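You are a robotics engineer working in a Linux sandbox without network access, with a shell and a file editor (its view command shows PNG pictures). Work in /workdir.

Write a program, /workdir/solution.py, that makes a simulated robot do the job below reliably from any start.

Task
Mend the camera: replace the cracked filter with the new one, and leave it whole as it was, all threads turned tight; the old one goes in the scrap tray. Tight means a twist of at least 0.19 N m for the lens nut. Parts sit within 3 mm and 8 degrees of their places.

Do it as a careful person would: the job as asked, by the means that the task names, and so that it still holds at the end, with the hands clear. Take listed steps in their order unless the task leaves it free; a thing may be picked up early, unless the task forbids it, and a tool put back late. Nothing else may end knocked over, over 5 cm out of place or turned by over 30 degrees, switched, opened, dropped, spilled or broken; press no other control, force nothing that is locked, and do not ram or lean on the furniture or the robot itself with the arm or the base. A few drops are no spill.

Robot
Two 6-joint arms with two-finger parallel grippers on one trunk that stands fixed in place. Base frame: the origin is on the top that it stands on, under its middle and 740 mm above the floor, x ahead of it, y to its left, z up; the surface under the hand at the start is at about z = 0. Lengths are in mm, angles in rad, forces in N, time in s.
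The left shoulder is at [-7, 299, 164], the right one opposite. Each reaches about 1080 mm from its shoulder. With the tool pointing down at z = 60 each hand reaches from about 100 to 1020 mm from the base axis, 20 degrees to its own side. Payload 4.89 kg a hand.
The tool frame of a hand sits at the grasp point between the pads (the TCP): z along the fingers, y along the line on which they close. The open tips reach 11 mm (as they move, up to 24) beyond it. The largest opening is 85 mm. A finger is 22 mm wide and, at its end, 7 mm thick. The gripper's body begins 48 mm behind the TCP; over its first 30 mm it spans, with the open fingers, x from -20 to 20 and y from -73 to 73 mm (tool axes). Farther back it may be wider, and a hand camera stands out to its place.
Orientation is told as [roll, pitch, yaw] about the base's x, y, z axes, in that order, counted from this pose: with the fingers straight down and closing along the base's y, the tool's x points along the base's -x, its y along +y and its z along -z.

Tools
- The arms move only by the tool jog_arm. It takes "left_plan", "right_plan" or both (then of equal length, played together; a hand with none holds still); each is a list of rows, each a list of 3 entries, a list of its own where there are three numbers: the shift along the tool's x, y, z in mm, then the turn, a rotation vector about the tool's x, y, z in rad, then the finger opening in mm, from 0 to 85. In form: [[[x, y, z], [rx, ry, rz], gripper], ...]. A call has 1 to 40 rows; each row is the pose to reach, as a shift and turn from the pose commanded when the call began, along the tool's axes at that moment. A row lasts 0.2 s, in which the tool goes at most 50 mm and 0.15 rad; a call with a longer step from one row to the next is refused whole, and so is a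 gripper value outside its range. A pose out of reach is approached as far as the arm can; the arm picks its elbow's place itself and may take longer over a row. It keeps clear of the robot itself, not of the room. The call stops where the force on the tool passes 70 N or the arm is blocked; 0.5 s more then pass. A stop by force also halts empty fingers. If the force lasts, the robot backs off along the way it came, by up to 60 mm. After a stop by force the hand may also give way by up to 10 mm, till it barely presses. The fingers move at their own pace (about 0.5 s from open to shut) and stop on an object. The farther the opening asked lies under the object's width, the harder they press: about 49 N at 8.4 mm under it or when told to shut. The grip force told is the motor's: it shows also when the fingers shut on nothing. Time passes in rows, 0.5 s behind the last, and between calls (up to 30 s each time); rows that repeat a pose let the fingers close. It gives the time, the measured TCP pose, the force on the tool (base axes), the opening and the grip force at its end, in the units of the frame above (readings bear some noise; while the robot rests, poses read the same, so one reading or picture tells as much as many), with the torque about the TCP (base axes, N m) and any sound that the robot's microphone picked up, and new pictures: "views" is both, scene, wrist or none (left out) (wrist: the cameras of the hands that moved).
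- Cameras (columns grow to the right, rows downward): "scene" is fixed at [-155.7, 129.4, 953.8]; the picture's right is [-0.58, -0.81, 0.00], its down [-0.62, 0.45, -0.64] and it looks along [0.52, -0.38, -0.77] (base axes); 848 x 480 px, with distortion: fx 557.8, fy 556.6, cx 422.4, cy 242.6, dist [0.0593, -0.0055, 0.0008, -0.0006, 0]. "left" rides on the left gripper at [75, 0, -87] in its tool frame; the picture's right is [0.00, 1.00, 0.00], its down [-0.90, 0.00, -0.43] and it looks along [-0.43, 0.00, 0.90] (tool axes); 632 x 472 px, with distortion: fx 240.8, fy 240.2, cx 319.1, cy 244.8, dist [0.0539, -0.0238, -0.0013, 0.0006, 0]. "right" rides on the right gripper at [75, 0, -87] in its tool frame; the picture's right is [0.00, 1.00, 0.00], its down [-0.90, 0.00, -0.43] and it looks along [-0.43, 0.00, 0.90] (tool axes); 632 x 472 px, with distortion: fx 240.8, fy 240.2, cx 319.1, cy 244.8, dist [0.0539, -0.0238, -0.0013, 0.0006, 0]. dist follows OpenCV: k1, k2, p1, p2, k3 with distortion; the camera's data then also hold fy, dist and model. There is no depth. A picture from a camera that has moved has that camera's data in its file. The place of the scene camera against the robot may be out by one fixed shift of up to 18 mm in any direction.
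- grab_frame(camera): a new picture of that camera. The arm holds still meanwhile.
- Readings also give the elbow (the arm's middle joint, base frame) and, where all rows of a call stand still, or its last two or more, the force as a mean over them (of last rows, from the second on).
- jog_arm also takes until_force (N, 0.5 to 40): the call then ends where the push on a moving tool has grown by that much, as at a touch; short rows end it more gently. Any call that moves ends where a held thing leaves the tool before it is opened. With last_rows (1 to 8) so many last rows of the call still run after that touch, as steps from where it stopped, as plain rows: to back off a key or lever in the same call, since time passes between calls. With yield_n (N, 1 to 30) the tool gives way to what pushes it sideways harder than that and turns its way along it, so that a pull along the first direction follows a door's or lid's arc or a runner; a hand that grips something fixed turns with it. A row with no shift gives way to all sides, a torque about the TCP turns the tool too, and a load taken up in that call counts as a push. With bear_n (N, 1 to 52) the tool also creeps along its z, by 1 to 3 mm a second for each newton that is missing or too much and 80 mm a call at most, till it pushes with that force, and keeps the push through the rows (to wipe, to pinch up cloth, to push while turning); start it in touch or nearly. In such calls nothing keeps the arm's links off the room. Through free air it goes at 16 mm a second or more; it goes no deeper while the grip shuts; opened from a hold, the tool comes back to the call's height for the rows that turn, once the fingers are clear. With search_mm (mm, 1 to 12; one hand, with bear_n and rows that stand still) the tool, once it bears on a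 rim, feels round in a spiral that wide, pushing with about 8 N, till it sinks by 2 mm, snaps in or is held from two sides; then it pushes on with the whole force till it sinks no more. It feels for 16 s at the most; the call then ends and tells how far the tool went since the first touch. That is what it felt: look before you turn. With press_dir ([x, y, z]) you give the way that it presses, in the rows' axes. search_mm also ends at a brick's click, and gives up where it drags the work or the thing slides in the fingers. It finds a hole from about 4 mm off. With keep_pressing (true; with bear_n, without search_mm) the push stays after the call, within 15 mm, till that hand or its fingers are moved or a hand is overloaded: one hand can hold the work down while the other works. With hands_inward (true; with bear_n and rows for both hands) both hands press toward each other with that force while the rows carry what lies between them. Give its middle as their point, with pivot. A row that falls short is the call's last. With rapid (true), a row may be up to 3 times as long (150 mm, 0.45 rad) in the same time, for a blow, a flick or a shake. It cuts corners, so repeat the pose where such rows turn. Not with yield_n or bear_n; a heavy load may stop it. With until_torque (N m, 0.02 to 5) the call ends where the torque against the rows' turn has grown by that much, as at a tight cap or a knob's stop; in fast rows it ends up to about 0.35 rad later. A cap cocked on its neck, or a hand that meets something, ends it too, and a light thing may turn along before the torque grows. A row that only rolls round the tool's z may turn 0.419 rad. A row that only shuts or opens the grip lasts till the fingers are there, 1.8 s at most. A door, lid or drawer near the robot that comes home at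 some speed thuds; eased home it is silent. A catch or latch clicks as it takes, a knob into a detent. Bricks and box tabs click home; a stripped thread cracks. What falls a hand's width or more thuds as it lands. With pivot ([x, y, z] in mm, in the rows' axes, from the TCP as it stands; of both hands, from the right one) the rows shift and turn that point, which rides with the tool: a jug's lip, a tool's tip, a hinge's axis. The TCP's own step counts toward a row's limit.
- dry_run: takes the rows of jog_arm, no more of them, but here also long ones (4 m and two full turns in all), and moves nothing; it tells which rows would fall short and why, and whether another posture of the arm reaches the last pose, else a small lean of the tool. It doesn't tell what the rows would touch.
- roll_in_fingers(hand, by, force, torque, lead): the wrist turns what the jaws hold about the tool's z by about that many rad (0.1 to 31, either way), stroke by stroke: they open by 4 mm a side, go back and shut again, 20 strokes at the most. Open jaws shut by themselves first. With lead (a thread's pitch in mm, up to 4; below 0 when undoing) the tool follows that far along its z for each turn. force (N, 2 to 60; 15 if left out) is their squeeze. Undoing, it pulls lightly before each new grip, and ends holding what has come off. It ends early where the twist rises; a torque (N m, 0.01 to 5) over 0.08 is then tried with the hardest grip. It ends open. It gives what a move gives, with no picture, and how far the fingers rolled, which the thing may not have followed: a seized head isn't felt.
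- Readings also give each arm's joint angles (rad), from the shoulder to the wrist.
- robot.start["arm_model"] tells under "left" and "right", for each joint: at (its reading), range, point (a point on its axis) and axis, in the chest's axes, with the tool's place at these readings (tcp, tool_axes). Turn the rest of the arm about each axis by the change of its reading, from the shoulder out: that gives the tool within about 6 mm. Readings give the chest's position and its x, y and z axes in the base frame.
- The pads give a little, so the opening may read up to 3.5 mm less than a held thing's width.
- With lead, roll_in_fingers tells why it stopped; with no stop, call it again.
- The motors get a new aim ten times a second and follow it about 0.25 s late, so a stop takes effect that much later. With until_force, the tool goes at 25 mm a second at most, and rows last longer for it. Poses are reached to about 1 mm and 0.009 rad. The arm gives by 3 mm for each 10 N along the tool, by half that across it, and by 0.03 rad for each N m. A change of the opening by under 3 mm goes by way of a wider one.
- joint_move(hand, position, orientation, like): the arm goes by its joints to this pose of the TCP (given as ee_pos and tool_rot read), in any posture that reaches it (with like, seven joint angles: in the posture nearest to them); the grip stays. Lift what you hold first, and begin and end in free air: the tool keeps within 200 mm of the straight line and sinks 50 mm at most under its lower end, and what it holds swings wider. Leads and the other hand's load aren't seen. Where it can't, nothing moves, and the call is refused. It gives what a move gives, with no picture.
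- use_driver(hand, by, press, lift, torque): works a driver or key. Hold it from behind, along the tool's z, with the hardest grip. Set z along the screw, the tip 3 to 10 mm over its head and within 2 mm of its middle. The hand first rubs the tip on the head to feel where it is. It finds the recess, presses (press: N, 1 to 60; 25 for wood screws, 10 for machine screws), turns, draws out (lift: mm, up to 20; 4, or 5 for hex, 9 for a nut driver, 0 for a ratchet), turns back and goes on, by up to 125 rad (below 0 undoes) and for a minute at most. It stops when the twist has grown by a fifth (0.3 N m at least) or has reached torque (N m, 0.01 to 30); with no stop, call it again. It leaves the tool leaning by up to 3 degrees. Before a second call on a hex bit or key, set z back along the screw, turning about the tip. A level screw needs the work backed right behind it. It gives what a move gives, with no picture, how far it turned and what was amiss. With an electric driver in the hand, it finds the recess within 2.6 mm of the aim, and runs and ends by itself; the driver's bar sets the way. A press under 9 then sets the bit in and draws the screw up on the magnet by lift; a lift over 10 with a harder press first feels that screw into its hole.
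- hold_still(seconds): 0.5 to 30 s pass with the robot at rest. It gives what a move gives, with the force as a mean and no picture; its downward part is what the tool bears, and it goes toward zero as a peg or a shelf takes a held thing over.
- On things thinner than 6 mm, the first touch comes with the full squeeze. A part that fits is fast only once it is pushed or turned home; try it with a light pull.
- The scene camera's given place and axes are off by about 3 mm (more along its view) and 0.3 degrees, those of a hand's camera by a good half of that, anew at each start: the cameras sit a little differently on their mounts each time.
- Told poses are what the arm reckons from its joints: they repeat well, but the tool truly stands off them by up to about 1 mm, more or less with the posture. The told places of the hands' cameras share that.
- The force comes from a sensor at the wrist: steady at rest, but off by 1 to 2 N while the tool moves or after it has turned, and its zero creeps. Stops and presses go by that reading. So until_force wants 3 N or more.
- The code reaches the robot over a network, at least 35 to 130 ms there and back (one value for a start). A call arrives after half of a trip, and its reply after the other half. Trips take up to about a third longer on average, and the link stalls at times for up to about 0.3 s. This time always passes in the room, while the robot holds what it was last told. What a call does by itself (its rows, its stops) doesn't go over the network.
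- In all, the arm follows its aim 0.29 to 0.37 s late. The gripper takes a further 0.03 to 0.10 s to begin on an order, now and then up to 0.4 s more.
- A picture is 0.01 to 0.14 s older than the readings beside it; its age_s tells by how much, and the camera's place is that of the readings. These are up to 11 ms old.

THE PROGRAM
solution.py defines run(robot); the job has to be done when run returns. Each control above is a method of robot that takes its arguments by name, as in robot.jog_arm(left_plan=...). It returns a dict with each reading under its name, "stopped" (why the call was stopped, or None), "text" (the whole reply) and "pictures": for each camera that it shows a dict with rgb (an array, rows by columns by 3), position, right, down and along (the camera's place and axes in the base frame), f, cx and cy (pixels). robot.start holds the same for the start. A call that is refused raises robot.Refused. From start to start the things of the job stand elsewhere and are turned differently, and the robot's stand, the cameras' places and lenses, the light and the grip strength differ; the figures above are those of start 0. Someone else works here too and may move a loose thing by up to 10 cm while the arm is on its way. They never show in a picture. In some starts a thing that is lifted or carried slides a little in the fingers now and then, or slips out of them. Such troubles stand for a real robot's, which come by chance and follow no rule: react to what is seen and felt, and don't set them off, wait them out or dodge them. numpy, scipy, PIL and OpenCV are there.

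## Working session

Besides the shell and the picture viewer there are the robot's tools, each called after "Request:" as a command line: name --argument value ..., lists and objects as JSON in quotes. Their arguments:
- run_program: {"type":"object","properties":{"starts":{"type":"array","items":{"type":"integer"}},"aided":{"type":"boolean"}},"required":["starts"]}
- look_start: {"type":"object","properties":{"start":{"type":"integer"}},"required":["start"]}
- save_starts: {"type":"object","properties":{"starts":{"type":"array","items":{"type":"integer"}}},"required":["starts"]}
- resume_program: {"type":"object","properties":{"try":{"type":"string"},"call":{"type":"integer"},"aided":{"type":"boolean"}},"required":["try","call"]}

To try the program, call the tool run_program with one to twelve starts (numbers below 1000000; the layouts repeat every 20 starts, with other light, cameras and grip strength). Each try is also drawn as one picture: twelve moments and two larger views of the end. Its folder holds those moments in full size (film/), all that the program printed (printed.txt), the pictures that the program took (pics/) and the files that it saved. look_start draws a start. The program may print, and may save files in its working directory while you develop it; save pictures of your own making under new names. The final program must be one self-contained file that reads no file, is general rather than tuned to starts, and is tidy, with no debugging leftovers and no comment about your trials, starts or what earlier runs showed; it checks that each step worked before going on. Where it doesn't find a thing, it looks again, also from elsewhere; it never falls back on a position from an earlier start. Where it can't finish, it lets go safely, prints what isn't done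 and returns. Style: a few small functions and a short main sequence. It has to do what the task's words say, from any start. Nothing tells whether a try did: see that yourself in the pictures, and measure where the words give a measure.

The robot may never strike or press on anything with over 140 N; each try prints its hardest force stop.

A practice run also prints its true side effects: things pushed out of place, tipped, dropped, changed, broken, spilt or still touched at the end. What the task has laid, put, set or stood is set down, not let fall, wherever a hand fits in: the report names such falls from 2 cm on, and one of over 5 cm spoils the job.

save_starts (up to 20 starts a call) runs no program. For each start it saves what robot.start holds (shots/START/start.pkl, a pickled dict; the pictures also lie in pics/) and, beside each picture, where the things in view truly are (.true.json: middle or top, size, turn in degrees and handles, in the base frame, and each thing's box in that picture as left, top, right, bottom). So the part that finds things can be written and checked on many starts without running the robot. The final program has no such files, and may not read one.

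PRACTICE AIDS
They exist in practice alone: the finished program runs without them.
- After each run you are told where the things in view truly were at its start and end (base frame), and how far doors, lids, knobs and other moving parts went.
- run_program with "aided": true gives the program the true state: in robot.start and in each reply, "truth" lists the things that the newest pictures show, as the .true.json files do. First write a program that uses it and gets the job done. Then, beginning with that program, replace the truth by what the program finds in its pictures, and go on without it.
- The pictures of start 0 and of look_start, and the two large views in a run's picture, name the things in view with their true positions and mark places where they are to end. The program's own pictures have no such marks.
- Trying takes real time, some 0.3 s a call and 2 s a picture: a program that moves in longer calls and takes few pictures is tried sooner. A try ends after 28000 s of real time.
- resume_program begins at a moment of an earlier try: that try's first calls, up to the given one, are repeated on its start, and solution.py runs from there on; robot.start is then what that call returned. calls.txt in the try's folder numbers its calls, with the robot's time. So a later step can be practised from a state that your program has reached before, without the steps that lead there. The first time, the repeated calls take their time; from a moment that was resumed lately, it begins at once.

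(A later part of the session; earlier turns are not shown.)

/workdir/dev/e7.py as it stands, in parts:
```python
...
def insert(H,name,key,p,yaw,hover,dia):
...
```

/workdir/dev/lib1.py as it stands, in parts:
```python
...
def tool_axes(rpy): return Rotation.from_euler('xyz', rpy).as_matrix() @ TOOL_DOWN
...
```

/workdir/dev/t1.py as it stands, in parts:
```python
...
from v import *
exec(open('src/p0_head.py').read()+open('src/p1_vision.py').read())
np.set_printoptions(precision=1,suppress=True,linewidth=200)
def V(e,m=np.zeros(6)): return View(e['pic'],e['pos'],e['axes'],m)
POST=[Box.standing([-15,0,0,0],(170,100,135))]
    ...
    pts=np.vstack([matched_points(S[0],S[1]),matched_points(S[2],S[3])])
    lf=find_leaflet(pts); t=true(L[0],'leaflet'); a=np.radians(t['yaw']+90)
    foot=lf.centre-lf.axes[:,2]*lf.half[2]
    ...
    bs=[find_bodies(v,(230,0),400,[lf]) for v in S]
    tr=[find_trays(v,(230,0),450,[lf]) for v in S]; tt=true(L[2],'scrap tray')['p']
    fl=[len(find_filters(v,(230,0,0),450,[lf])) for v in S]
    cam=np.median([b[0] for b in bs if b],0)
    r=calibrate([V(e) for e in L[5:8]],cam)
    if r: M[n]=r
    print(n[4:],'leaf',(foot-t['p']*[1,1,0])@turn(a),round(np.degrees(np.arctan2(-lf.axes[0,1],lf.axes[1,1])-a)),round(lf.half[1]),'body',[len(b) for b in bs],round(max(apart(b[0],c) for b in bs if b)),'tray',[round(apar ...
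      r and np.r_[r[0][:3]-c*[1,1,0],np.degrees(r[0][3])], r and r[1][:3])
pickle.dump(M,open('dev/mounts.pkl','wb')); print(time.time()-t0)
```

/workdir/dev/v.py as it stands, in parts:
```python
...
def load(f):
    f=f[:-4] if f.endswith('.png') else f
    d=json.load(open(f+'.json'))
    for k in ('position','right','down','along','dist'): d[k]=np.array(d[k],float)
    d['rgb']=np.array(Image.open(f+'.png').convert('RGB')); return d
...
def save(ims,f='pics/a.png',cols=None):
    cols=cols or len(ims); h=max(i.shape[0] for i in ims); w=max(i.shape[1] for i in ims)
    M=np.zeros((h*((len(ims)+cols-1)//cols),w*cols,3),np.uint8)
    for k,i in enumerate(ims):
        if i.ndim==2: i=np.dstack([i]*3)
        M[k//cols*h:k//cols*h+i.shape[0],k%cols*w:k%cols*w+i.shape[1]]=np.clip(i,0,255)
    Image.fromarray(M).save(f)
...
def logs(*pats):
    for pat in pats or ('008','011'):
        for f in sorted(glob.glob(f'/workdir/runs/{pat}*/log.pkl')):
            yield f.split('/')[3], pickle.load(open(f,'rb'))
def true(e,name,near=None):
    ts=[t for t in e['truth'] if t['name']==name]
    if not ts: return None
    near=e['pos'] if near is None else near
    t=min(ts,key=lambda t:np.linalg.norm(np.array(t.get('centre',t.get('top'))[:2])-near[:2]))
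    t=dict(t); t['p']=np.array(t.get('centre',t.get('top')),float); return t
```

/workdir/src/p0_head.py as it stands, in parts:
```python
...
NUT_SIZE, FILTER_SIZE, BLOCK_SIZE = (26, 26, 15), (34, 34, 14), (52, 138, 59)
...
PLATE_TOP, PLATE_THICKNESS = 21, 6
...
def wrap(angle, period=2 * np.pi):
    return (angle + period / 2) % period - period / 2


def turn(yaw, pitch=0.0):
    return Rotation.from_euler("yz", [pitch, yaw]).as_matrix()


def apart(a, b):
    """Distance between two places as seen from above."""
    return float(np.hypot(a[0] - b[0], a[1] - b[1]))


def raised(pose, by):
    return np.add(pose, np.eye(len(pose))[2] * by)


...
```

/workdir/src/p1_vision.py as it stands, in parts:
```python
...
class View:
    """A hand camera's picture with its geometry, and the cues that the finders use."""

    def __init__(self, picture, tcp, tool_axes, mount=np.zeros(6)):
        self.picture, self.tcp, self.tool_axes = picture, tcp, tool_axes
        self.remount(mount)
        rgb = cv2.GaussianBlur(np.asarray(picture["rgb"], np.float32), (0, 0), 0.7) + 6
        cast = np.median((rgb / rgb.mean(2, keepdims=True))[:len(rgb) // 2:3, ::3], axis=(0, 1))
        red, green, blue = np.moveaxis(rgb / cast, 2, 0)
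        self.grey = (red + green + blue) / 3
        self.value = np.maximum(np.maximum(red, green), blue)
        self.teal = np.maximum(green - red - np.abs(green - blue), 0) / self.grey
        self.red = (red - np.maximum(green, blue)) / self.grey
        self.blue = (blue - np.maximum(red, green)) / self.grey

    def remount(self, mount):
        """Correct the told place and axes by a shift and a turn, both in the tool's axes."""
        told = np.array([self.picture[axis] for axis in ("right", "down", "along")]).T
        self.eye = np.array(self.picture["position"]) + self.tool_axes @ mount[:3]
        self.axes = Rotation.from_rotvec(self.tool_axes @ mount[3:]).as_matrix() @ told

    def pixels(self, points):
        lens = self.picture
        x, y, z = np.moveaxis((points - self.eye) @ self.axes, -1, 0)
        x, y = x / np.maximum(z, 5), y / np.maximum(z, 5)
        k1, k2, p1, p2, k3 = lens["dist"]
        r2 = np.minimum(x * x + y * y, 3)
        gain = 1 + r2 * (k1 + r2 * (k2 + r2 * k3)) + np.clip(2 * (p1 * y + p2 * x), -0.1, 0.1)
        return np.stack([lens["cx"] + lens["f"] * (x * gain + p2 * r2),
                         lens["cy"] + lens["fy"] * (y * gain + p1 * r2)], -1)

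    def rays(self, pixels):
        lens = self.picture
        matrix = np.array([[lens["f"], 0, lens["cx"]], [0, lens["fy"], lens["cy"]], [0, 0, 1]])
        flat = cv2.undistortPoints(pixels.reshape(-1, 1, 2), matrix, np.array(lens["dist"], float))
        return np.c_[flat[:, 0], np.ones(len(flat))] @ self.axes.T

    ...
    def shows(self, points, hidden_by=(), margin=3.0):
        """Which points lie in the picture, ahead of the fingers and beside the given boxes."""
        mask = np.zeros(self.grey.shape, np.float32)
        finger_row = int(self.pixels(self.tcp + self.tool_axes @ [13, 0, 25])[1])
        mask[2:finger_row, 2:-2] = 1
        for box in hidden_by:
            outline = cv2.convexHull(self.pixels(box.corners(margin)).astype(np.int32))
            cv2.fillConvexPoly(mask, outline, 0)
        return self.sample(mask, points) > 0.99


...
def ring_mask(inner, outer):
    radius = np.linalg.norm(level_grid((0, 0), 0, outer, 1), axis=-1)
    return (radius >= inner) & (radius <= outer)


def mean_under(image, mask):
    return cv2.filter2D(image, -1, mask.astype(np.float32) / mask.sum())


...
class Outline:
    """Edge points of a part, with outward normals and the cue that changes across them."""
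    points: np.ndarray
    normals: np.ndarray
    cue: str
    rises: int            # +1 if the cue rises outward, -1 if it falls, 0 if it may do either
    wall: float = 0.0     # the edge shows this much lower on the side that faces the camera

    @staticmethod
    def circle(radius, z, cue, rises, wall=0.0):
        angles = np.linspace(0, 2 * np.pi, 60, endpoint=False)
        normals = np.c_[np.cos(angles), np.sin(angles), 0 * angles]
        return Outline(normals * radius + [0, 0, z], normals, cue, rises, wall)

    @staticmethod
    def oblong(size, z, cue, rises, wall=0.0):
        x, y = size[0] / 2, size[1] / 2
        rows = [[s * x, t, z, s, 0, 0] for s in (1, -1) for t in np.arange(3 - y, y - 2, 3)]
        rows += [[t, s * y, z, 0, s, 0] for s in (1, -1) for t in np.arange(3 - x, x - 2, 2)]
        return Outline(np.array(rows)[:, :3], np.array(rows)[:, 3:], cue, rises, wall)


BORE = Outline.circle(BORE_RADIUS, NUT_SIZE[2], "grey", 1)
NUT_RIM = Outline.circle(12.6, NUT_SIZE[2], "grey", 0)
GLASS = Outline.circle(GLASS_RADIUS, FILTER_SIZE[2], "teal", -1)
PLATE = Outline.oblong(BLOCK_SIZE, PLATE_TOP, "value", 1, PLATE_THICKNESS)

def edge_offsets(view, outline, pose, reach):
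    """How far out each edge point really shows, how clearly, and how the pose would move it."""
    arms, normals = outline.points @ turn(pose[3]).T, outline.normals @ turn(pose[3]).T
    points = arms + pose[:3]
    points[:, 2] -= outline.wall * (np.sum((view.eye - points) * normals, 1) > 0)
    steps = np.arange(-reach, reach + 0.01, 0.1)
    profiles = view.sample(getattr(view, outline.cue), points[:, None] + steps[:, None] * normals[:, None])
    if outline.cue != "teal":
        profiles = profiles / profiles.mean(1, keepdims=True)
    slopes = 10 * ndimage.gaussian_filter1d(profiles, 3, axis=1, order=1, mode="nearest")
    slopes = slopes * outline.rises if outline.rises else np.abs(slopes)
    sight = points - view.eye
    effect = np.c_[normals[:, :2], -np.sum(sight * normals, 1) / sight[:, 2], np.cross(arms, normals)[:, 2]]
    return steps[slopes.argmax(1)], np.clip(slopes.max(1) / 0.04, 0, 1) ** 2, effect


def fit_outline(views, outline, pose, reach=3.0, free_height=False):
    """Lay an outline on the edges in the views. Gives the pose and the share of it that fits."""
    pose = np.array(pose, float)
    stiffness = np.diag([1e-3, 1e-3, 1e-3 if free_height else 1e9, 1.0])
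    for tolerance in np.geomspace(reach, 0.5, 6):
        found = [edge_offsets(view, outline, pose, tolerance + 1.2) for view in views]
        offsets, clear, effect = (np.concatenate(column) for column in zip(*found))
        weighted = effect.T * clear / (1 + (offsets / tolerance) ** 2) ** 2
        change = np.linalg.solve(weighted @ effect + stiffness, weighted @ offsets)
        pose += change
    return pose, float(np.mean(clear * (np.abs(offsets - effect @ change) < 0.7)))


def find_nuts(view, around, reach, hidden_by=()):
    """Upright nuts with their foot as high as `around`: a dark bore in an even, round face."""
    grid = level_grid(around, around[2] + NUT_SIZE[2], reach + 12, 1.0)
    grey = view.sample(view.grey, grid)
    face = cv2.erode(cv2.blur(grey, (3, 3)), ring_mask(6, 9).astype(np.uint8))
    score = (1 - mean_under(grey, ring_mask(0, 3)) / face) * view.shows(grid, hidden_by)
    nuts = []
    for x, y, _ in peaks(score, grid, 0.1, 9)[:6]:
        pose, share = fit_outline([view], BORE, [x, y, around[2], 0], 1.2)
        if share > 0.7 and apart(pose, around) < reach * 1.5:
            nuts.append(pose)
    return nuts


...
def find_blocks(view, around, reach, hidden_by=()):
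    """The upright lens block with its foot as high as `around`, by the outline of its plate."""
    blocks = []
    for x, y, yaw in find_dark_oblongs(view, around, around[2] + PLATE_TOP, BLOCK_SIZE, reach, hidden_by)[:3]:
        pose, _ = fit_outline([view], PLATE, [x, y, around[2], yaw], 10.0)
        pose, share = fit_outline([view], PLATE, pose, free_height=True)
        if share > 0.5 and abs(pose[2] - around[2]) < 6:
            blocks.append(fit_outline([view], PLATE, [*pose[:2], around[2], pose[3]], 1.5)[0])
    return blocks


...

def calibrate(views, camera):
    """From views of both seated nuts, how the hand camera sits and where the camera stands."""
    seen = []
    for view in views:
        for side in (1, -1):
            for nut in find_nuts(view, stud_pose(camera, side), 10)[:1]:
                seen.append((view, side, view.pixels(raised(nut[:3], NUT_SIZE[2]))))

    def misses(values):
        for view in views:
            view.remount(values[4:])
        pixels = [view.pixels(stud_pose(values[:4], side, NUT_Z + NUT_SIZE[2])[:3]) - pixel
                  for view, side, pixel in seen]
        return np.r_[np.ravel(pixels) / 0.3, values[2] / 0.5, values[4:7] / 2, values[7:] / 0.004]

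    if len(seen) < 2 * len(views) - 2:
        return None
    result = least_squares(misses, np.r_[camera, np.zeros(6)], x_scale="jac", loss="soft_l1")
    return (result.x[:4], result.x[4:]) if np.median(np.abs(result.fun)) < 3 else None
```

View /workdir/pics/a.png

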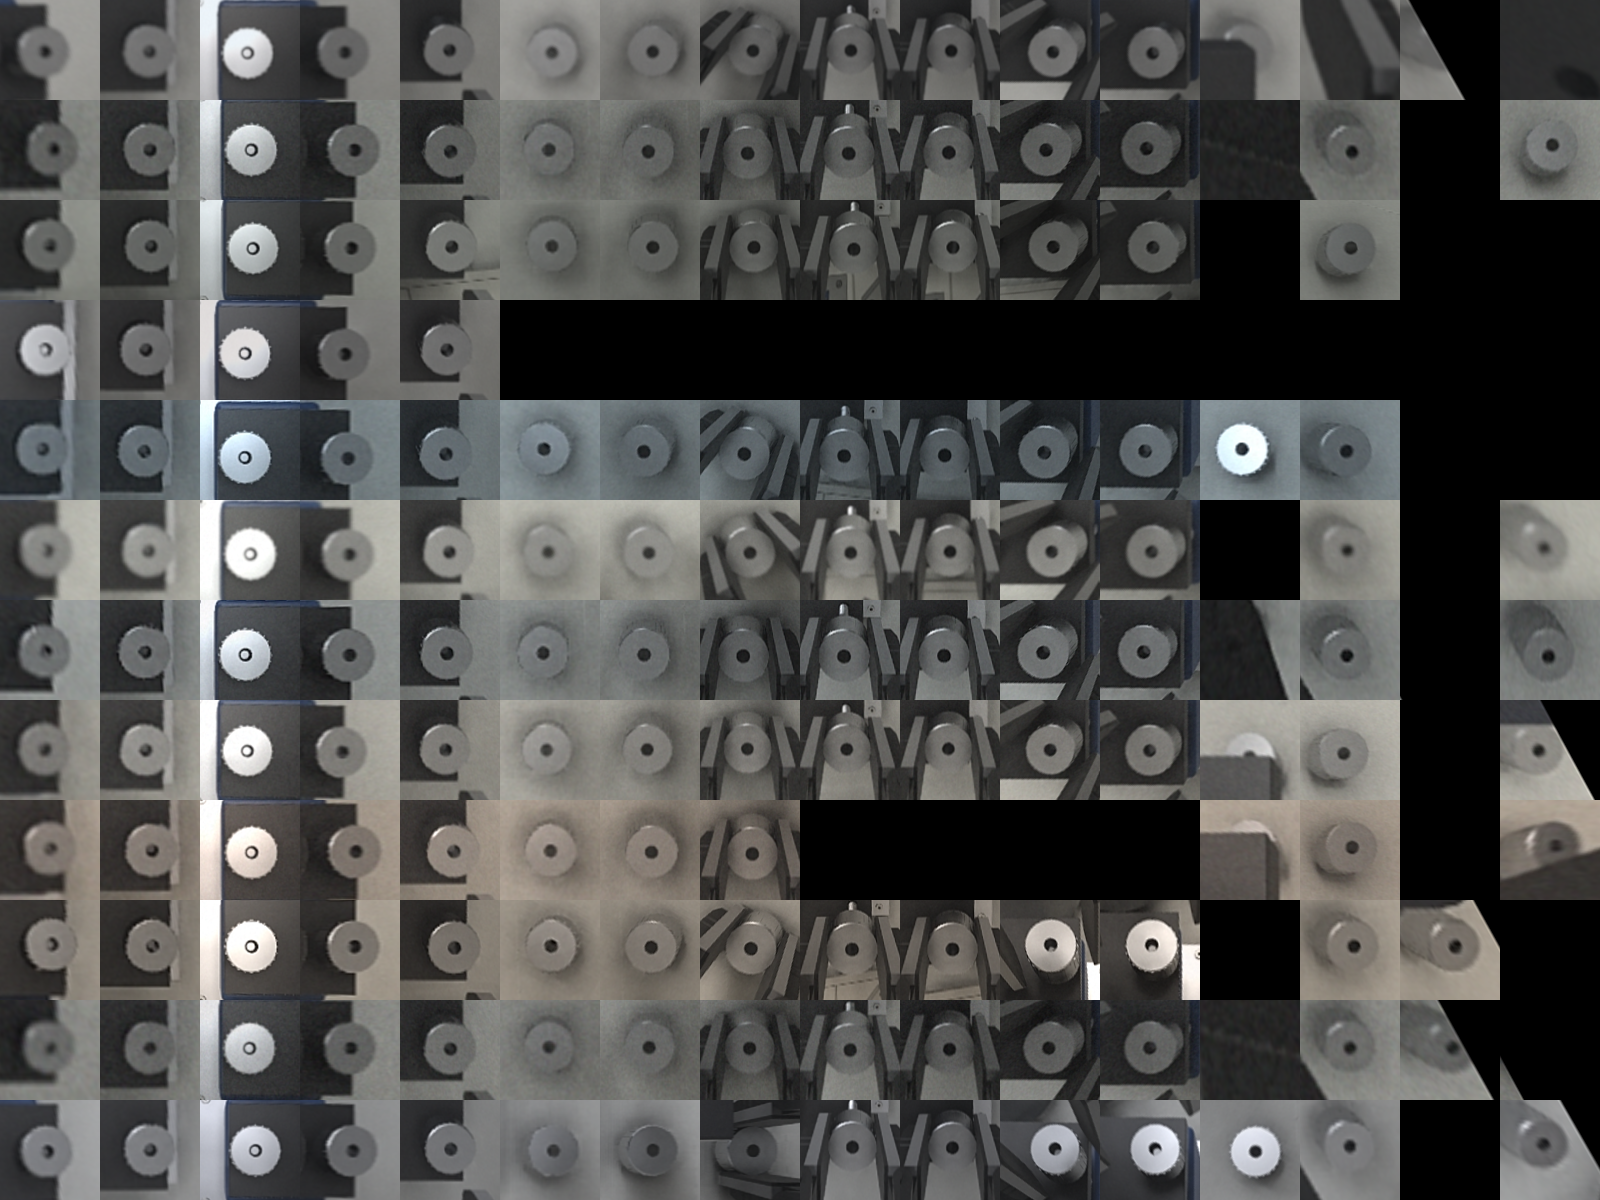

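```bash
cd /workdir && python3 - <<'E'
import re
s=open('src/p1_vision.py').read()
s=s.replace('''    def __init__(self, picture, tcp, tool_axes, mount=np.zeros(6)):
        self.picture, self.tcp, self.tool_axes = picture, tcp, tool_axes
''','''    def __init__(self, picture, tcp, tool_axes, opening, mount):
        self.picture, self.tcp, self.tool_axes, self.opening = picture, tcp, tool_axes, opening
''')
s=s.replace('''        """Which points lie in the picture, ahead of the fingers and beside the given boxes."""
        mask = np.zeros(self.grey.shape, np.float32)
        finger_row = int(self.pixels(self.tcp + self.tool_axes @ [13, 0, 25])[1])
        mask[2:finger_row, 2:-2] = 1
''','''        """Which points lie in the picture, and neither behind the fingers nor in line with the boxes."""
        gap = [[13, -self.opening / 2, 22], [13, self.opening / 2, 22], [20, 0, -40]]
        (left, tips), (right, _), (_, palm) = self.pixels(self.tcp + gap @ self.tool_axes.T).astype(int)
        mask = np.zeros(self.grey.shape, np.float32)
        mask[2:tips, 2:-2] = mask[tips:palm, left:right] = 1
''')
s=s.replace('''    steps = np.arange(-reach, reach + 0.01, 0.1)
''','''    pixel = view.pixel_size(pose)
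    steps = np.arange(-reach, reach, pixel / 5)
''')
s=s.replace('slopes = 10 * ndimage','slopes = 5 * ndimage').replace('slopes.max(1) / 0.04','slopes.max(1) / 0.022')
s=s.replace('''    for tolerance in np.geomspace(reach, 0.5, 6):
        found = [edge_offsets(view, outline, pose, tolerance + 1.2) for view in views]
''','''    pixel = max(view.pixel_size(pose) for view in views)
    for tolerance in np.geomspace(reach, 0.8 * pixel, 6):
        found = [edge_offsets(view, outline, pose, tolerance + 2 * pixel) for view in views]
''')
s=s.replace('< 0.7)))','< 0.3 + 0.6 * pixel)))')
s=s.replace('''    def rays(self, pixels):''','''    def pixel_size(self, pose):
        return np.linalg.norm(pose[:3] - self.eye) / self.picture["f"]

    def rays(self, pixels):''')
s=s.replace('''    score = (1 - mean_under(grey, ring_mask(0, 3)) / face) * view.shows(grid, hidden_by)''','''    score = (1 - mean_under(cv2.erode(grey, None), ring_mask(0, 3.5)) / face) * view.shows(grid, hidden_by)''')
s=s.replace('''                seen.append((view, side, view.pixels(raised(nut[:3], NUT_SIZE[2]))))''','''                nut, _ = fit_outline([view], NUT_RIM, nut, 1.2)
                seen.append((view, side, view.pixels(raised(nut[:3], NUT_SIZE[2]))))''')
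s=s.replace("    return (result.x[:4], result.x[4:]) if","    global RES; RES=result.fun[:-7]*0.3\n    return (result.x[:4], result.x[4:]) if")
open('src/p1_vision.py','w').write(s)
t=open('dev/t1.py').read()
t=t.replace("View(e['pic'],e['pos'],e['axes'],m)","View(e['pic'],e['pos'],e['axes'],e['width'],m)").replace("true(L[0],'leaflet')","[x for x in (true(e,'leaflet') for e in L) if x][0]")
t=t.replace("tt=true(L[2],'scrap tray')['p']","tt=[x for x in (true(e,'scrap tray') for e in L) if x][0]['p']")
t=t.replace("r and r[1][:3])","r and r[1][:3],len(RES)//2,round(np.abs(RES).max(),2))")
t=t.replace("'leaf',(foot-t['p']*[1,1,0])@turn(a),round(np.degrees(np.arctan2(-lf.axes[0,1],lf.axes[1,1])-a)),round(lf.half[1]),","")
open('dev/t1.py','w').write(t)
E
python3 dev/t1.py; grep -n "yaws\|spot" runs/008_start3/trace.txt | head -20; python3 -c "
import pickle; s=pickle.load(open('/workdir/shots/3/start.pkl','rb')); print(s['arm_model']['left'].keys(), s['arm_model']['left']['joints'][0], s['chest position'], s['chest axes'])"
```

```text
start1 body [1, 0, 1, 1] 7 tray [4, 4, 2, 3] [1, 1, 0, 0] [ 2.  -0.4 -0.1  0.1] [-0.6 -0.6 -1.9] 6 0.24
start10 body [1, 1, 1, 1] 6 tray [1, 1, 1, 1] [1, 1, 1, 1] [-1.  -0.   0.1 -0.1] [0.6 0.8 2.7] 6 0.19
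start15 body [1, 1, 1, 1] 6 tray [3, 3, 1, 1] [1, 1, 1, 1] [-1.2  1.3 -0.   0.1] [ 0.5  0.1 -0.8] 6 0.32
start2 body [1, 1, 1, 1] 3 tray [1, 1, 3, 2] [0, 1, 1, 0] [ 1.  -1.2  0.  -0.2] [-1.4  0.4  0.4] 5 0.3
start3 body [1, 1, 1, 1] 5 tray [5, 5, 6, 5] [1, 1, 1, 1] [ 1.7 -1.3  0.1 -0.3] [-0.4  1.9  3.9] 6 0.48
start5 body [0, 1, 1, 1] 6 tray [1, 1, 1, 1] [0, 1, 0, 0] [ 1.5  0.5 -0.  -0.2] [ 0.4  0.6 -0.5] 6 0.44
start11 body [1, 1, 1, 1] 7 tray [5, 5, 5, 5] [1, 0, 1, 1] [ 1.  -1.7  0.1 -0. ] [-0.8  0.9  3.7] 6 0.3
start12 body [1, 1, 1, 1] 4 tray [2, 3, 2, 1] [1, 1, 1, 1] [ 0.8 -1.5 -0.1 -0.3] [ 0.6 -0.5 -3.1] 6 0.41
start13 body [1, 1, 1, 1] 4 tray [None, 2, 1, 1] [1, 1, 1, 1] [0.2 1.1 0.1 0.3] [-0.7  0.2  2.5] 6 0.64
start14 body [1, 1, 1, 1] 6 tray [None, 3, 4, None] [1, 1, 1, 1] [-1.7  0.9  0.1 -0.1] [-0.7 -0.3  2.1] 6 0.08
start16 body [1, 1, 1, 1] 14 tray [1, 3, 2, 1] [0, 0, 1, 1] [-1.3 -0.3  0.1 -0. ] [0.3 0.3 1.2] 6 0.21
start17 body [1, 0, 1, 1] 4 tray [3, 3, 1, 1] [1, 1, 1, 1] [-0.7  1.7 -0.1 -0. ] [ 1.2  0.3 -1.7] 6 0.23
start22 body [1, 1, 1, 1] 8 tray [1, 1, 2, 2] [0, 1, 1, 0] [-1.1 -1.2 -0.  -0.1] [ 0.3  0.1 -0.3] 6 0.27
start4 body [1, 1, 1, 1] 6 tray [2, 3, 1, 1] [1, 1, 1, 1] [ 0.8  0.6 -0.1 -0. ] [-1.8 -0.  -1.6] 6 0.33
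start6 body [1, 1, 1, 1] 9 tray [2, 3, 3, 2] [1, 1, 1, 1] [-0.4 -1.4 -0.1  0.1] [ 0.2  0.3 -1.7] 6 0.33
start7 body [1, 1, 1, 1] 16 tray [1, 1, 3, 3] [1, 1, 1, 1] [-1.2  0.4  0.   0.1] [0.5 1.6 0.4] 6 0.21
start8 body [0, 0, 1, 2] 4 tray [6, 6, 3, 3] [1, 1, 0, 0] [ 1.3 -0.5 -0.  -0.1] [-2.1 -1.1 -0.9] 6 0.16
start9 body [1, 1, 1, 1] 6 tray [5, 6, 3, 2] [1, 1, 1, 1] [-0.3 -1.1 -0.1 -0.1] [ 0.5 -0.6 -1.4] 6 0.23
1.6648426055908203
12:spot (np.float64(266.4654387846611), array([200., 110.,  26.]), np.float64(-0.5235987755982988), np.float64(40.21546706757945))
29:spot (np.float64(219.8145895454815), array([  80., -200.,   26.]), np.float64(-0.5235987755982988), np.float64(42.591072979908205))
40:spot (np.float64(177.1431625459968), array([290., 150.,  51.]), np.float64(0.0), np.float64(43.02739212103907))
51:yaws [30. 29. 29. 28. 28. 27. 27. 26. 25.]
60:yaws [19.  4. 19. 13. 17. 20. 20. -2. -8.]
66:yaws [19.  4. 19. 13. 17. 20. 20. -2. -8.]
93:yaws [28. 29. 29. 28. 28. 27. 12. 26. 25.]
120:yaws [30. 29. 24. 28. 19. 22. 22. 16. 20.]Traceback (most recent call last):
  File "<string>", line 2, in <module>
    import pickle; s=pickle.load(open('/workdir/shots/3/start.pkl','rb')); print(s['arm_model']['left'].keys(), s['arm_model']['left']['joints'][0], s['chest position'], s['chest axes'])
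                                                                                                                ~~~~~~~~~~~~~~~~~~~~~~^^^^^^^^^^
KeyError: 'joints'
```

```bash
cd /workdir && cat > dev/t2.py <<'E'
import sys,time; sys.path.insert(0,'dev')
from v import *
exec(open('src/p0_head.py').read()+open('src/p1_vision.py').read())
np.set_printoptions(precision=1,suppress=True,linewidth=220,sign=' ')
M=pickle.load(open('dev/mounts.pkl','rb'))
for n,L in logs():
    cam,m=M[n]; T={e['tag']:e for e in L}
    if 'end' not in T: continue
    V=lambda e: View(e['pic'],e['pos'],e['axes'],e['width'],m)
    off=(cam[:3]-true(L[4],'lens block')['p'])*[1,1,0]
    out=[]
    for tag,name,O,h in (('off nutL','lens nut',BORE,7.5),('hover nutL','lens nut',BORE,7.5),('hover new','new filter',GLASS,7)):
        e=T[tag]; t=true(e,name)['p']-[0,0,h]+off
        p,s=fit_outline([V(e)],O,[*t,0],2.)
        out+=[np.array([((t-e['pos'])@e['axes'])[1],((p[:3]-e['pos'])@e['axes'])[1]])]
    for tag,name,F,z in (('near nutL','lens nut',find_nuts,0),('near old','cracked filter',find_filters,58),('near new','new filter',find_filters,0),('near block','lens block',find_blocks,0),('far block','lens block',find_blocks,0),('placed block','lens block',find_blocks,59)):
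        e=T[tag]; tt=true(e,name); t=tt['p']+off
        f=F(V(e),np.array([*t[:2],z]),30)
        out+=[(np.r_[(f[0][:3]-t)[:2],np.degrees(wrap(f[0][3]-np.radians(tt['yaw']+90),np.pi))][:3 if 'block' in tag else 2]) if f else None]
    print(n[9:],*out)
E
python3 dev/t2.py;  python3 -c "
import pickle; s=pickle.load(open('/workdir/shots/3/start.pkl','rb')); print({k:(v[:2] if isinstance(v,list) else v) for k,v in s['arm_model']['left'].items()}, s['chest position'], s['chest axes'])"; sed -n 58,75p runs/008_start3/trace.txt | cut -c1-150
```

```text
1 [-1.2 -1.3] [ 0.1 -0.1] [ 0.2 -0.2] [ 0.  -0.2] [-0.   0.1] None [-0.3  0.3  0.2] [-0.1  0.   0.2] None
10 [ 0.9  0.9] [ 0.2  0.3] [ 0.5  0.3] [ 0.1 -0.1] [-0.1 -0.2] [-0.5 -0.2] [-0.1 -0.3  0.2] [ 0.3 -0.2  0.2] None
15 [ 0.7  1.2] [ 1.1  1.7] [ 1.1  0.7] [ 0.3  0.1] [-0.1 -0.1] [ 0.4  0.3] [ 0.1  0.6  0.6] [ 0.5  0.3  0.5] None
3 [-1.2 -1.3] [-1.2 -1. ] [-1.1 -1. ] [ 0.2 -0.2] [-0.4  0.1] [ 0.1  0.4] [-0.9  0.6 -0.1] [ 0.1  0.3 -0.3] None
5 [-1.5 -1.3] [ 0.2  0.4] [ 0.7  0.5] [ 0.3 -0.2] None [ 0.1 -0.1] [-0.2  0.   0. ] [-0.  -0.4 -0. ] [-8.5 -0.4 -0.2]
11 [ 0.1 -0.3] [-1.1 -1.4] [-1.3 -1.2] [ 0.6 -0.2] [-0.2 -0.1] [ 0.1 -0.7] [-0.  -0.8 -0.1] [ 0.6 -0.9 -0.2] [-19.6   0.3   0.2]
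12 [-1.  -1.4] [-0.4 -1.2] [-0.5 -0.9] [ 0.4 -0.5] [ 0.3 -0.1] [ 0.   0.3] [-0.2  5.1  0.1] [ 0.1 -0.4 -0.1] None
14 [ 1.4  1.3] [ 0.9  0.6] [ 0.9  0.8] [-0.2 -0.5] [-0.1 -0.1] [-0.1 -0.1] [-0.4 -0.4  0.4] [-0.  -0.6  0.4] [-8.2 -0.3 -0. ]
16 [ 1.7  1.5] [-0.6 -0.2] [ 0.1  0.1] [-0.3 -0.2] [-0.1 -0. ] [ 0.1  0.4] [-0.3  0.5 -0. ] [-0.4  0.3 -0.1] [-19.8  -0.4   0.6]
17 [ 0.6  0.7] [ 1.4  1.3] [ 1.3  1.6] [-0.1 -0.2] [-0.2 -0.1] [ 0.1  0.2] [-0.3 -0.2  0.5] [-0.2 -0.3  0.5] [-8.3 -0.1 -1.2]
22 [ 0.3  0.7] [-2.  -1.5] [-1.6 -1.6] [-0.3 -0. ] [ 0.1  0.3] [-0.   0.3] [ 0.1 -0.7 -0. ] [ 0.  -0.5 -0.1] [-7.8  0.3 -0.1]
4 [-1.2 -1.1] [ 0.4  0.9] [ 0.4  0.9] [ 0.4 -0. ] [-0.   0.2] [-0.  -0.1] [ 0.2 -0.  -0.4] [ 0.1 -0.5 -0.4] [-19.    0.4   0.8]
6 [ 1.1  1.3] [-1.4 -1.5] [-0.9 -1.1] [-0.3 -0.3] [-0.1 -0.2] [ 0.5  0.3] [-0.2 -0.3  0.6] [ 0.1 -0.7  0.6] None
7 [ 0.6  0.9] [ 0.4  0.5] [ 1.1  1.1] [ 0.5  0.1] [-0.1  0.3] [ 0.1  0.3] [-0.6 -0.5  0.2] [-0.2 -0.6  0. ] [-18.6   0.4  -0.1]
8 [-1.  -0.9] [-0.4 -0.3] [-0.8 -0.5] [ 0.5  0.1] [-0.1  0.2] [ 0.   0.4] [-0.9  0.3  0.5] [-0.4  0.1  0.3] [-18.6   0.3  -0.4]
9 [ 0.6  0.7] [-0.8 -0.7] [-1.5 -1.2] [ 0.4  0. ] [ 0.  0.] [ 0.5  0. ] [-0.3 -0.5 -0. ] [ 0.2 -0.5 -0.2] None
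{'at': [0.72204, 0.14539], 'range': [[-2.96706, 2.96706], [-1.65806, 1.95477]], 'point': [[60.0, 420.0, 0.0], [-31.2, 316.4, 0.0]], 'axis': [[0.0, 0.0, -1.0], [0.6609, 0.7505, 0.0]], 'slides': [False, False], 'tcp': [385.7, -45.5], 'tool_axes': [[-1.0, -0.0004, -0.0003], [-0.0004, 1.0, -0.0009]]} [0.1, -0.1, 164.0] [[1.0, -0.0002, 0.0], [0.0002, 1.0, 0.0], [0.0, 0.0, 1.0]]
touch l t 480.6 p [165.0, -290.8, 33.0] r [0.002, 0.002, 0.0] F [-0.1, -0.6, 1.2] Tz -0.01 w 34.0 g 33.1 stop stopped in row 8 (left hand): the force 
   T cracked filter [165.0, -290.0, 11.0] -90.0 0
yaws [19.  4. 19. 13. 17. 20. 20. -2. -8.]
travel l t 484.5 p [165.0, -290.6, 154.9] r [-0.003, 0.0, 0.0] F [0.2, -0.3, -0.3] Tz -0.03 w 56.4 g 0.1 stop 
travel l t 487.9 p [322.3, -238.1, 154.7] r [-0.002, -0.001, -1.569] F [-3.7, -0.2, 1.9] Tz 0.06 w 56.4 g 0.1 stop 
   T new filter [322.0, -238.0, 7.0] 117.0 0
   T new filter [322.0, -238.0, 7.0] 117.0 0
grip l t 494.5 p [322.9, -238.1, 28.2] r [0.0, -0.007, -1.576] F [-3.3, 0.1, 1.8] Tz 0.08 w 25.5 g 0.2 stop 
yaws [19.  4. 19. 13. 17. 20. 20. -2. -8.]
travel l t 497.3 p [321.7, -238.2, 155.1] r [0.007, 0.004, -1.576] F [-3.4, -0.1, 1.6] Tz 0.07 w 56.4 g 0.0 stop 
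travel l t 498.5 p [321.9, -238.2, 154.9] r [-0.001, 0.002, -1.576] F [-3.6, 0.5, 1.9] Tz 0.07 w 56.4 g 0.1 stop 
   T new filter [378.0, -236.0, 7.0] 145.0 0
   T new filter [378.0, -236.0, 7.0] 145.0 0
grip l t 506.9 p [378.9, -235.9, 28.7] r [-0.004, 0.002, -1.567] F [-3.0, 0.1, 1.9] Tz 0.06 w 33.1 g 29.4 stop 
   T new filter [378.0, -236.0, 7.0] 145.0 0
travel l t 508.8 p [378.4, -235.5, 155.2] r [-0.004, 0.003, -1.567] F [-3.7, 0.1, 1.0] Tz 0.06 w 33.1 g 28.9 stop 
travel l t 512.1 p [230.3, -64.8, 153.6] r [-0.003, -0.005, -0.003] F [-0.3, 0.0, -0.3] Tz -0.02 w 33.1 g 29.0 stop 
hover l t 515.9 p [229.4, -65.0, 102.7] r [-0.005, -0.005, 0.005] F [-0.2, -0.2, -0.3] Tz -0.01 w 33.1 g 28.8 stop 
```

```bash
cd /workdir && cat > dev/t3.py <<'E'
import sys,time; sys.path.insert(0,'dev')
from v import *
exec(open('src/p0_head.py').read()+open('src/p1_vision.py').read())
np.set_printoptions(precision=2,suppress=True,linewidth=220,sign=' ')
M=pickle.load(open('dev/mounts.pkl','rb'))
for n,L in logs('008'):
    cam,m=M[n]
    off=(cam[:3]-true(L[4],'lens block')['p'])*[1,1,0]
    print(n,off, *[(e['pic']['position']-e['pos'])@e['axes'] for e in L[5:8]], *[np.degrees(Rotation.from_matrix(e['axes'].T@np.array([e['pic'][k] for k in ('right','down','along')]).T).as_euler('xyz')) for e in L[5:8]])
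E
python3 dev/t3.py
```

```text
008_start1 [ 1.98 -0.42 -0.  ] [ 75.22  -1.34 -87.65] [ 74.02  -0.27 -87.45] [ 74.82   1.58 -87.55] [-25.46  -0.11  90.  ] [-25.55  -0.01  89.95] [-25.45   0.06  90.05]
008_start10 [-1.03 -0.05 -0.  ] [ 74.26   1.49 -87.67] [ 76.33   0.57 -87.66] [ 75.68  -1.35 -87.75] [-25.44  -0.04  90.03] [-25.39   0.06  89.98] [-25.47   0.03  89.98]
008_start15 [-1.25  1.32 -0.  ] [ 74.21   1.27 -87.8 ] [ 76.68   0.79 -87.75] [ 75.94  -1.05 -87.53] [-25.49   0.02  89.97] [-25.58   0.03  89.95] [-25.46   0.01  89.93]
008_start2 [ 1.   -1.19 -0.  ] [ 76.21  -0.77 -87.61] [ 74.04  -1.3  -87.49] [ 73.5    0.76 -87.6 ] [-25.42  -0.05  90.02] [-25.42  -0.02  89.98] [-25.56   0.07  89.98]
008_start3 [ 1.67 -1.26 -0.  ] [ 76.    -1.35 -87.61] [ 73.05  -0.62 -87.89] [ 74.5    1.44 -87.7 ] [-25.4    0.04  90.1 ] [-25.39  -0.16  90.06] [-25.56  -0.    90.03]
008_start5 [ 1.49  0.46 -0.  ] [ 74.57  -1.44 -87.67] [ 73.36   0.28 -87.77] [ 75.62   1.54 -87.35] [-25.56   0.05  90.02] [-25.38   0.05  89.96] [-25.44  -0.07  90.  ]
```

```bash
cd /workdir && cat > dev/s1.py <<'E'
import sys; sys.path.insert(0,'dev')
from v import *
ims=[]
for pat,tags in (('008_start1/',['near new']),('008_start5/',['near old','placed block']),('011_start12/',['near block','gripped block','hover block'])):
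    L=pickle.load(open('runs/'+pat+'log.pkl','rb')); T={e['tag']:e for e in L}
    ims+=[T[t]['pic']['rgb'] for t in tags]
save(ims,cols=3)
E
python3 dev/s1.py
```

```text
(no output)
```

View /workdir/pics/a.png

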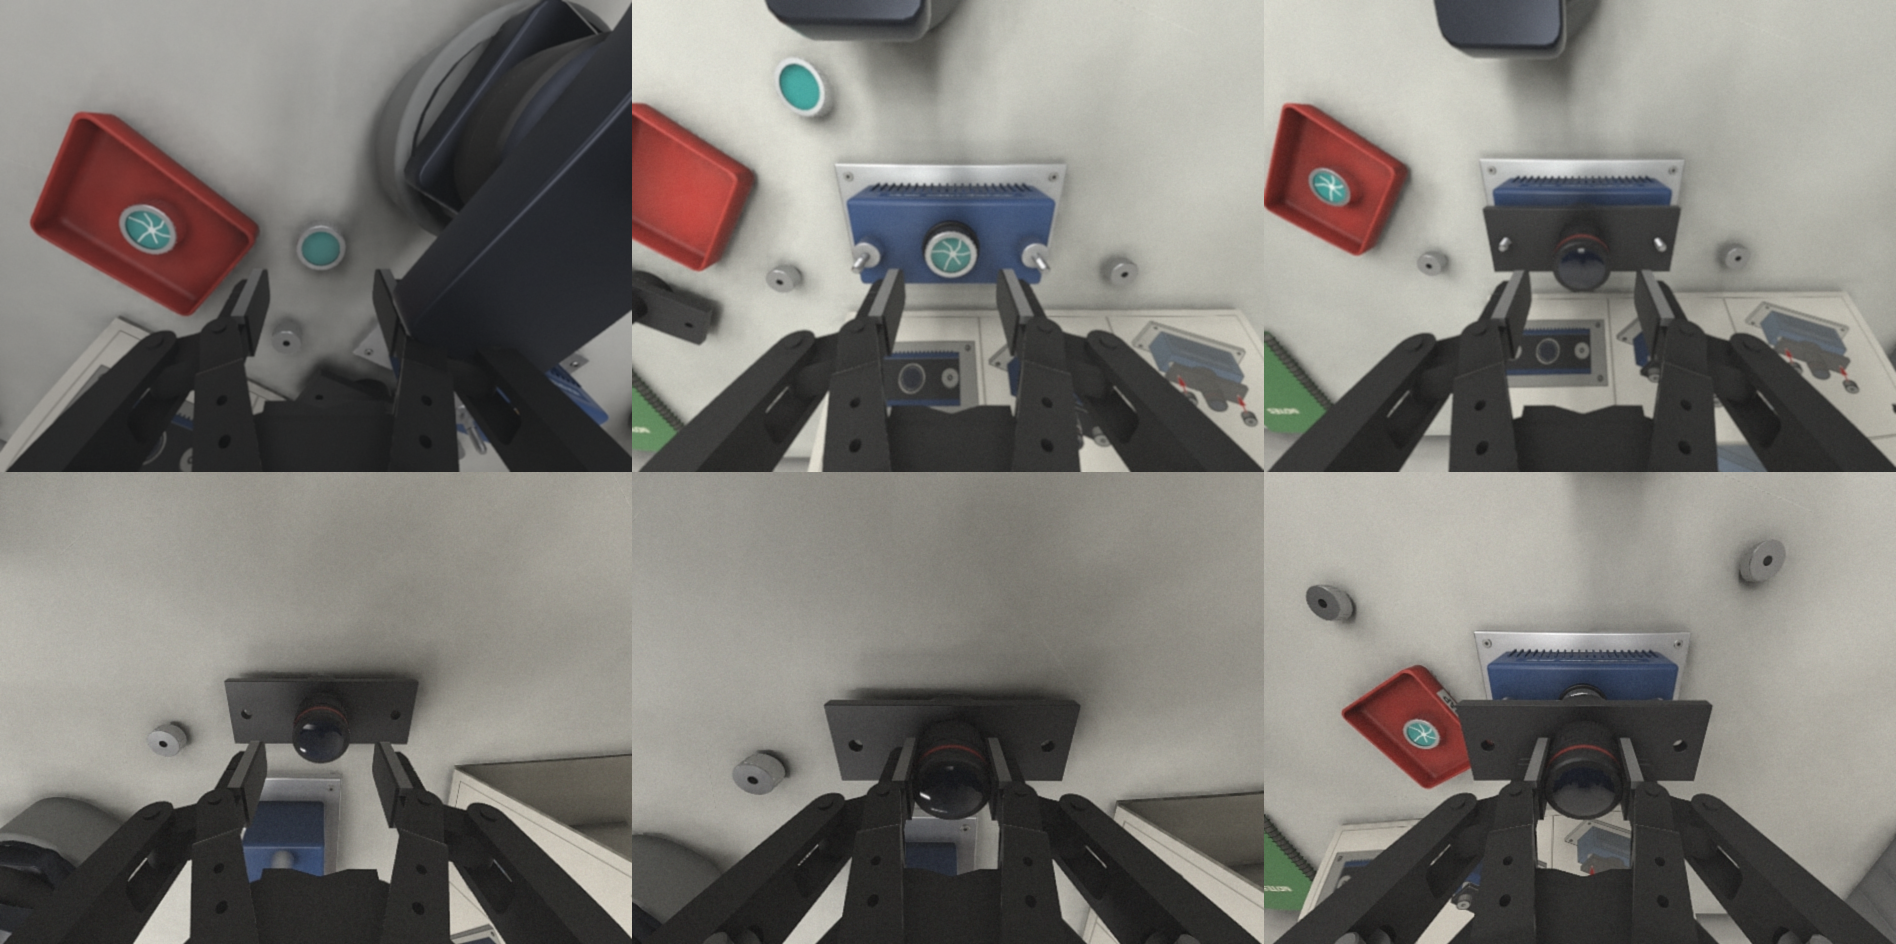

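```bash
cd /workdir && python3 - <<'E'
s=open('src/p1_vision.py').read()
s=s.replace('''        cast = np.median((rgb / rgb.mean(2, keepdims=True))[:len(rgb) // 2:3, ::3], axis=(0, 1))
        red, green, blue = np.moveaxis(rgb / cast, 2, 0)
''','''        cast = np.median(rgb[rgb.min(2) >= np.percentile(rgb.min(2), 70)], axis=0)
        red, green, blue = np.moveaxis(rgb * cast.mean() / cast, 2, 0)
''')
a=s.index('    def remount'); b=s.index('    def pixels')
s=s[:a]+'''    def remount(self, mount):
        """Place the camera by its position and rotation vector in the tool's frame."""
        self.eye = self.tcp + self.tool_axes @ mount[:3]
        self.axes = self.tool_axes @ Rotation.from_rotvec(mount[3:]).as_matrix()

'''+s[b:]
s=s.replace('''    wall: float = 0.0     # the edge shows this much lower on the side that faces the camera
''','''    shaded: bool = False  # shadow blurs the edge on the side that faces the camera
''').replace("def circle(radius, z, cue, rises, wall=0.0)","def circle(radius, z, *looks)").replace("normals, cue, rises, wall)","normals, *looks)")
s=s.replace("def oblong(size, z, cue, rises, wall=0.0)","def oblong(size, z, *looks)").replace("[:, 3:], cue, rises, wall)","[:, 3:], *looks)")
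s=s.replace('"value", 1, PLATE_THICKNESS)','"value", 1, True)')
s=s.replace('''    points = arms + pose[:3]
    points[:, 2] -= outline.wall * (np.sum((view.eye - points) * normals, 1) > 0)
''','''    crisp = (np.sum((view.eye - pose[:3] - arms) * normals, 1) < 0) | (not outline.shaded)
    arms, normals, points = arms[crisp], normals[crisp], arms[crisp] + pose[:3]
''')
a=s.index("        pose, _ = fit_outline([view], PLATE, [x"); b=s.index("    return blocks")
s=s[:a]+'''        pose, _ = fit_outline([view], PLATE, [x, y, around[2], yaw], 10.0)
        pose, share = fit_outline([view], PLATE, pose)
        if share > 0.5:
            blocks.append(pose)
'''+s[b:]
s=s.replace("def calibrate(views, camera):","def calibrate(views, camera, mount):").replace("view.remount(values[4:])","view.remount(mount + values[4:])").replace("result.x[4:]) if","mount + result.x[4:]) if").replace("values[4:7] / 2,","values[4:7] / 3,")
open('src/p1_vision.py','w').write(s)
t=open('dev/t1.py').read()
t=t.replace("def V(e,m=np.zeros(6)): return","def told(e): return np.r_[(e['pic']['position']-e['pos'])@e['axes'],Rotation.from_matrix(e['axes'].T@np.array([e['pic'][k] for k in ('right','down','along')]).T).as_rotvec()]\ndef V(e): m=told(L[0]); return").replace("L[5:8]],cam)","L[5:8]],cam,told(L[0]))")
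t=t.replace("'body',[len(b) for b in bs],round(max(apart(b[0],c) for b in bs if b)),'tray',[round(apart(x[0],tt)) if x else None for x in tr],fl,","")
open('dev/t1.py','w').write(t)
t=open('dev/t2.py').read()
t=t.replace("('placed block','lens block',find_blocks,59)","('gripped block','lens block',lambda v,p,r:[fit_outline([v],PLATE,[*(p+[2,2,0]),e['yaw']],4.)[0]],0),('placed block','lens block',lambda v,p,r:[fit_outline([v],PLATE,[*(p+[2,2,0]),0],4.)[0]],59)")
open('dev/t2.py','w').write(t)
E
python3 dev/t1.py; python3 dev/t2.py
```

```text
start1 [ 0.4 -0.2 -0.   0.1] [ 75.1  -0.6 -89.1] 6 0.37
start10 [ 0.3 -0.7  0.1  0. ] [ 75.9   0.6 -84.6] 6 0.37
start15 [-0.1  0.4 -0.   0.2] [ 75.7   0.2 -88.5] 6 0.2
start2 [ 0.1  0.2  0.  -0.2] [ 74.1   0.6 -86.8] 5 0.25
start3 [ 0.2 -0.2  0.1 -0.2] [ 73.6   2.4 -84.6] 6 0.38
start5 [ 0.1 -0.2 -0.  -0.2] [ 75.    0.5 -88.4] 6 0.3
start11 [ 0.4 -0.7  0.1 -0.1] [ 74.4   1.1 -83.8] 6 0.25
start12 [-0.1 -0.7 -0.1 -0.2] [ 75.6  -0.2 -90.9] 6 0.25
start13 [ 0.1 -0.1  0.1  0.3] [ 74.4   0.3 -85.3] 6 0.51
start14 [-0.4  0.1  0.1 -0. ] [ 74.3   0.  -85.4] 6 0.24
1 [-1.2 -2. ] [ 0.1 -0.7] [ 0.2 -0.4] None None None None None [ 3.5  3.8  1.8] [ 0.7 -0.8 -0.7]
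10 [ 0.9  0.9] [ 0.2  1. ] [ 0.5  0.1] None None None None None [ 2.2 -1.2 -6.5] [ 1.3 -0.  -0.8]
15 [ 0.7  0.4] [ 1.1  0.6] [ 1.1  0.2] None None None None None [ 6.3  4.   1.2] [ 2.6 -2.7 -2.1]
3 [-1.2 -1.7] [-1.2 -1.1] [-1.1 -1.1] None None None [123.2 -22.9 -88.9] None [ 1.5  3.7 -0.2] [ 1.5 -1.7 -0.2]
5 [-1.5 -1.3] [ 0.2  0.3] [ 0.7  0.6] [ 13.7  36.8] None None None None [ 2.7  2.3  0.1] [ 1.7 -0.9 -2. ]
11 [ 0.1  0.6] [-1.1 -0.9] [-1.3 -1.1] None None None None None [ 2.6  1.6 -1.3] [ 2.  -1.5 -1. ]
12 [-1.  -1.9] [-0.4 -1.3] [-0.5 -0.1] None None None None None [ 0.5  1.3  1.3] [ 2.1  1.3 -1. ]
14 [ 1.4  0.8] [ 0.9  0.2] [ 0.9  1.4] None None None None None [ 3.   1.7  2.7] [ 2.2  1.  -1.1]
16 [ 1.7  1.3] [-0.6  0.1] [ 0.1 -0.8] [ 13.3  39.5] None None None None [ 2.1  1.9  0.3] [ 2.2 -1.7  0.5]
17 [ 0.6  0.6] [ 1.4  0.4] [ 1.3  1.2] None None None None None [ 1.9  2.2  0.6] [ 2.7 -0.3 -2.7]
22 [ 0.3  0.2] [-2. -2.] [-1.6 -1.7] None None None None [ 17.8 -87.  -89.9] [ 0.9  1.8 -2.5] [ 2.8 -0.6  0.3]
4 [-1.2 -1.3] [ 0.4 -0.1] [ 0.4  0.4] None None None None None [ 2.2 -1.1 -0.6] [ 2.6 -1.3  0.4]
6 [ 1.1  0.5] [-1.4 -0.6] [-0.9 -0.6] None None None None [ 82.1 -92.3  12.3] [ 2.2 -3.1 -4.3] [ 1.8  1.1 -0.2]
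7 [ 0.6  1.3] [ 0.4  1. ] [ 1.1  0.8] None None None None None [ 2.8  1.5  1.6] [ 1.7 -0.9  1.9]
8 [-1.  -1.1] [-0.4 -0.6] [-0.8 -0.9] None None None None None [ 3.   2.5  2.7] [ 1.8  1.8 -0.4]
9 [ 0.6 -0.3] [-0.8 -1. ] [-1.5 -0.8] None None None None None [ 1.3  0.2 -0.6] [ 1.9  0.8 -1.6]Traceback (most recent call last):
  File "/workdir/dev/t1.py", line 14, in <module>
    foot=lf.centre-lf.axes[:,2]*lf.half[2]
         ^^^^^^^^^
AttributeError: 'NoneType' object has no attribute 'centre'
```

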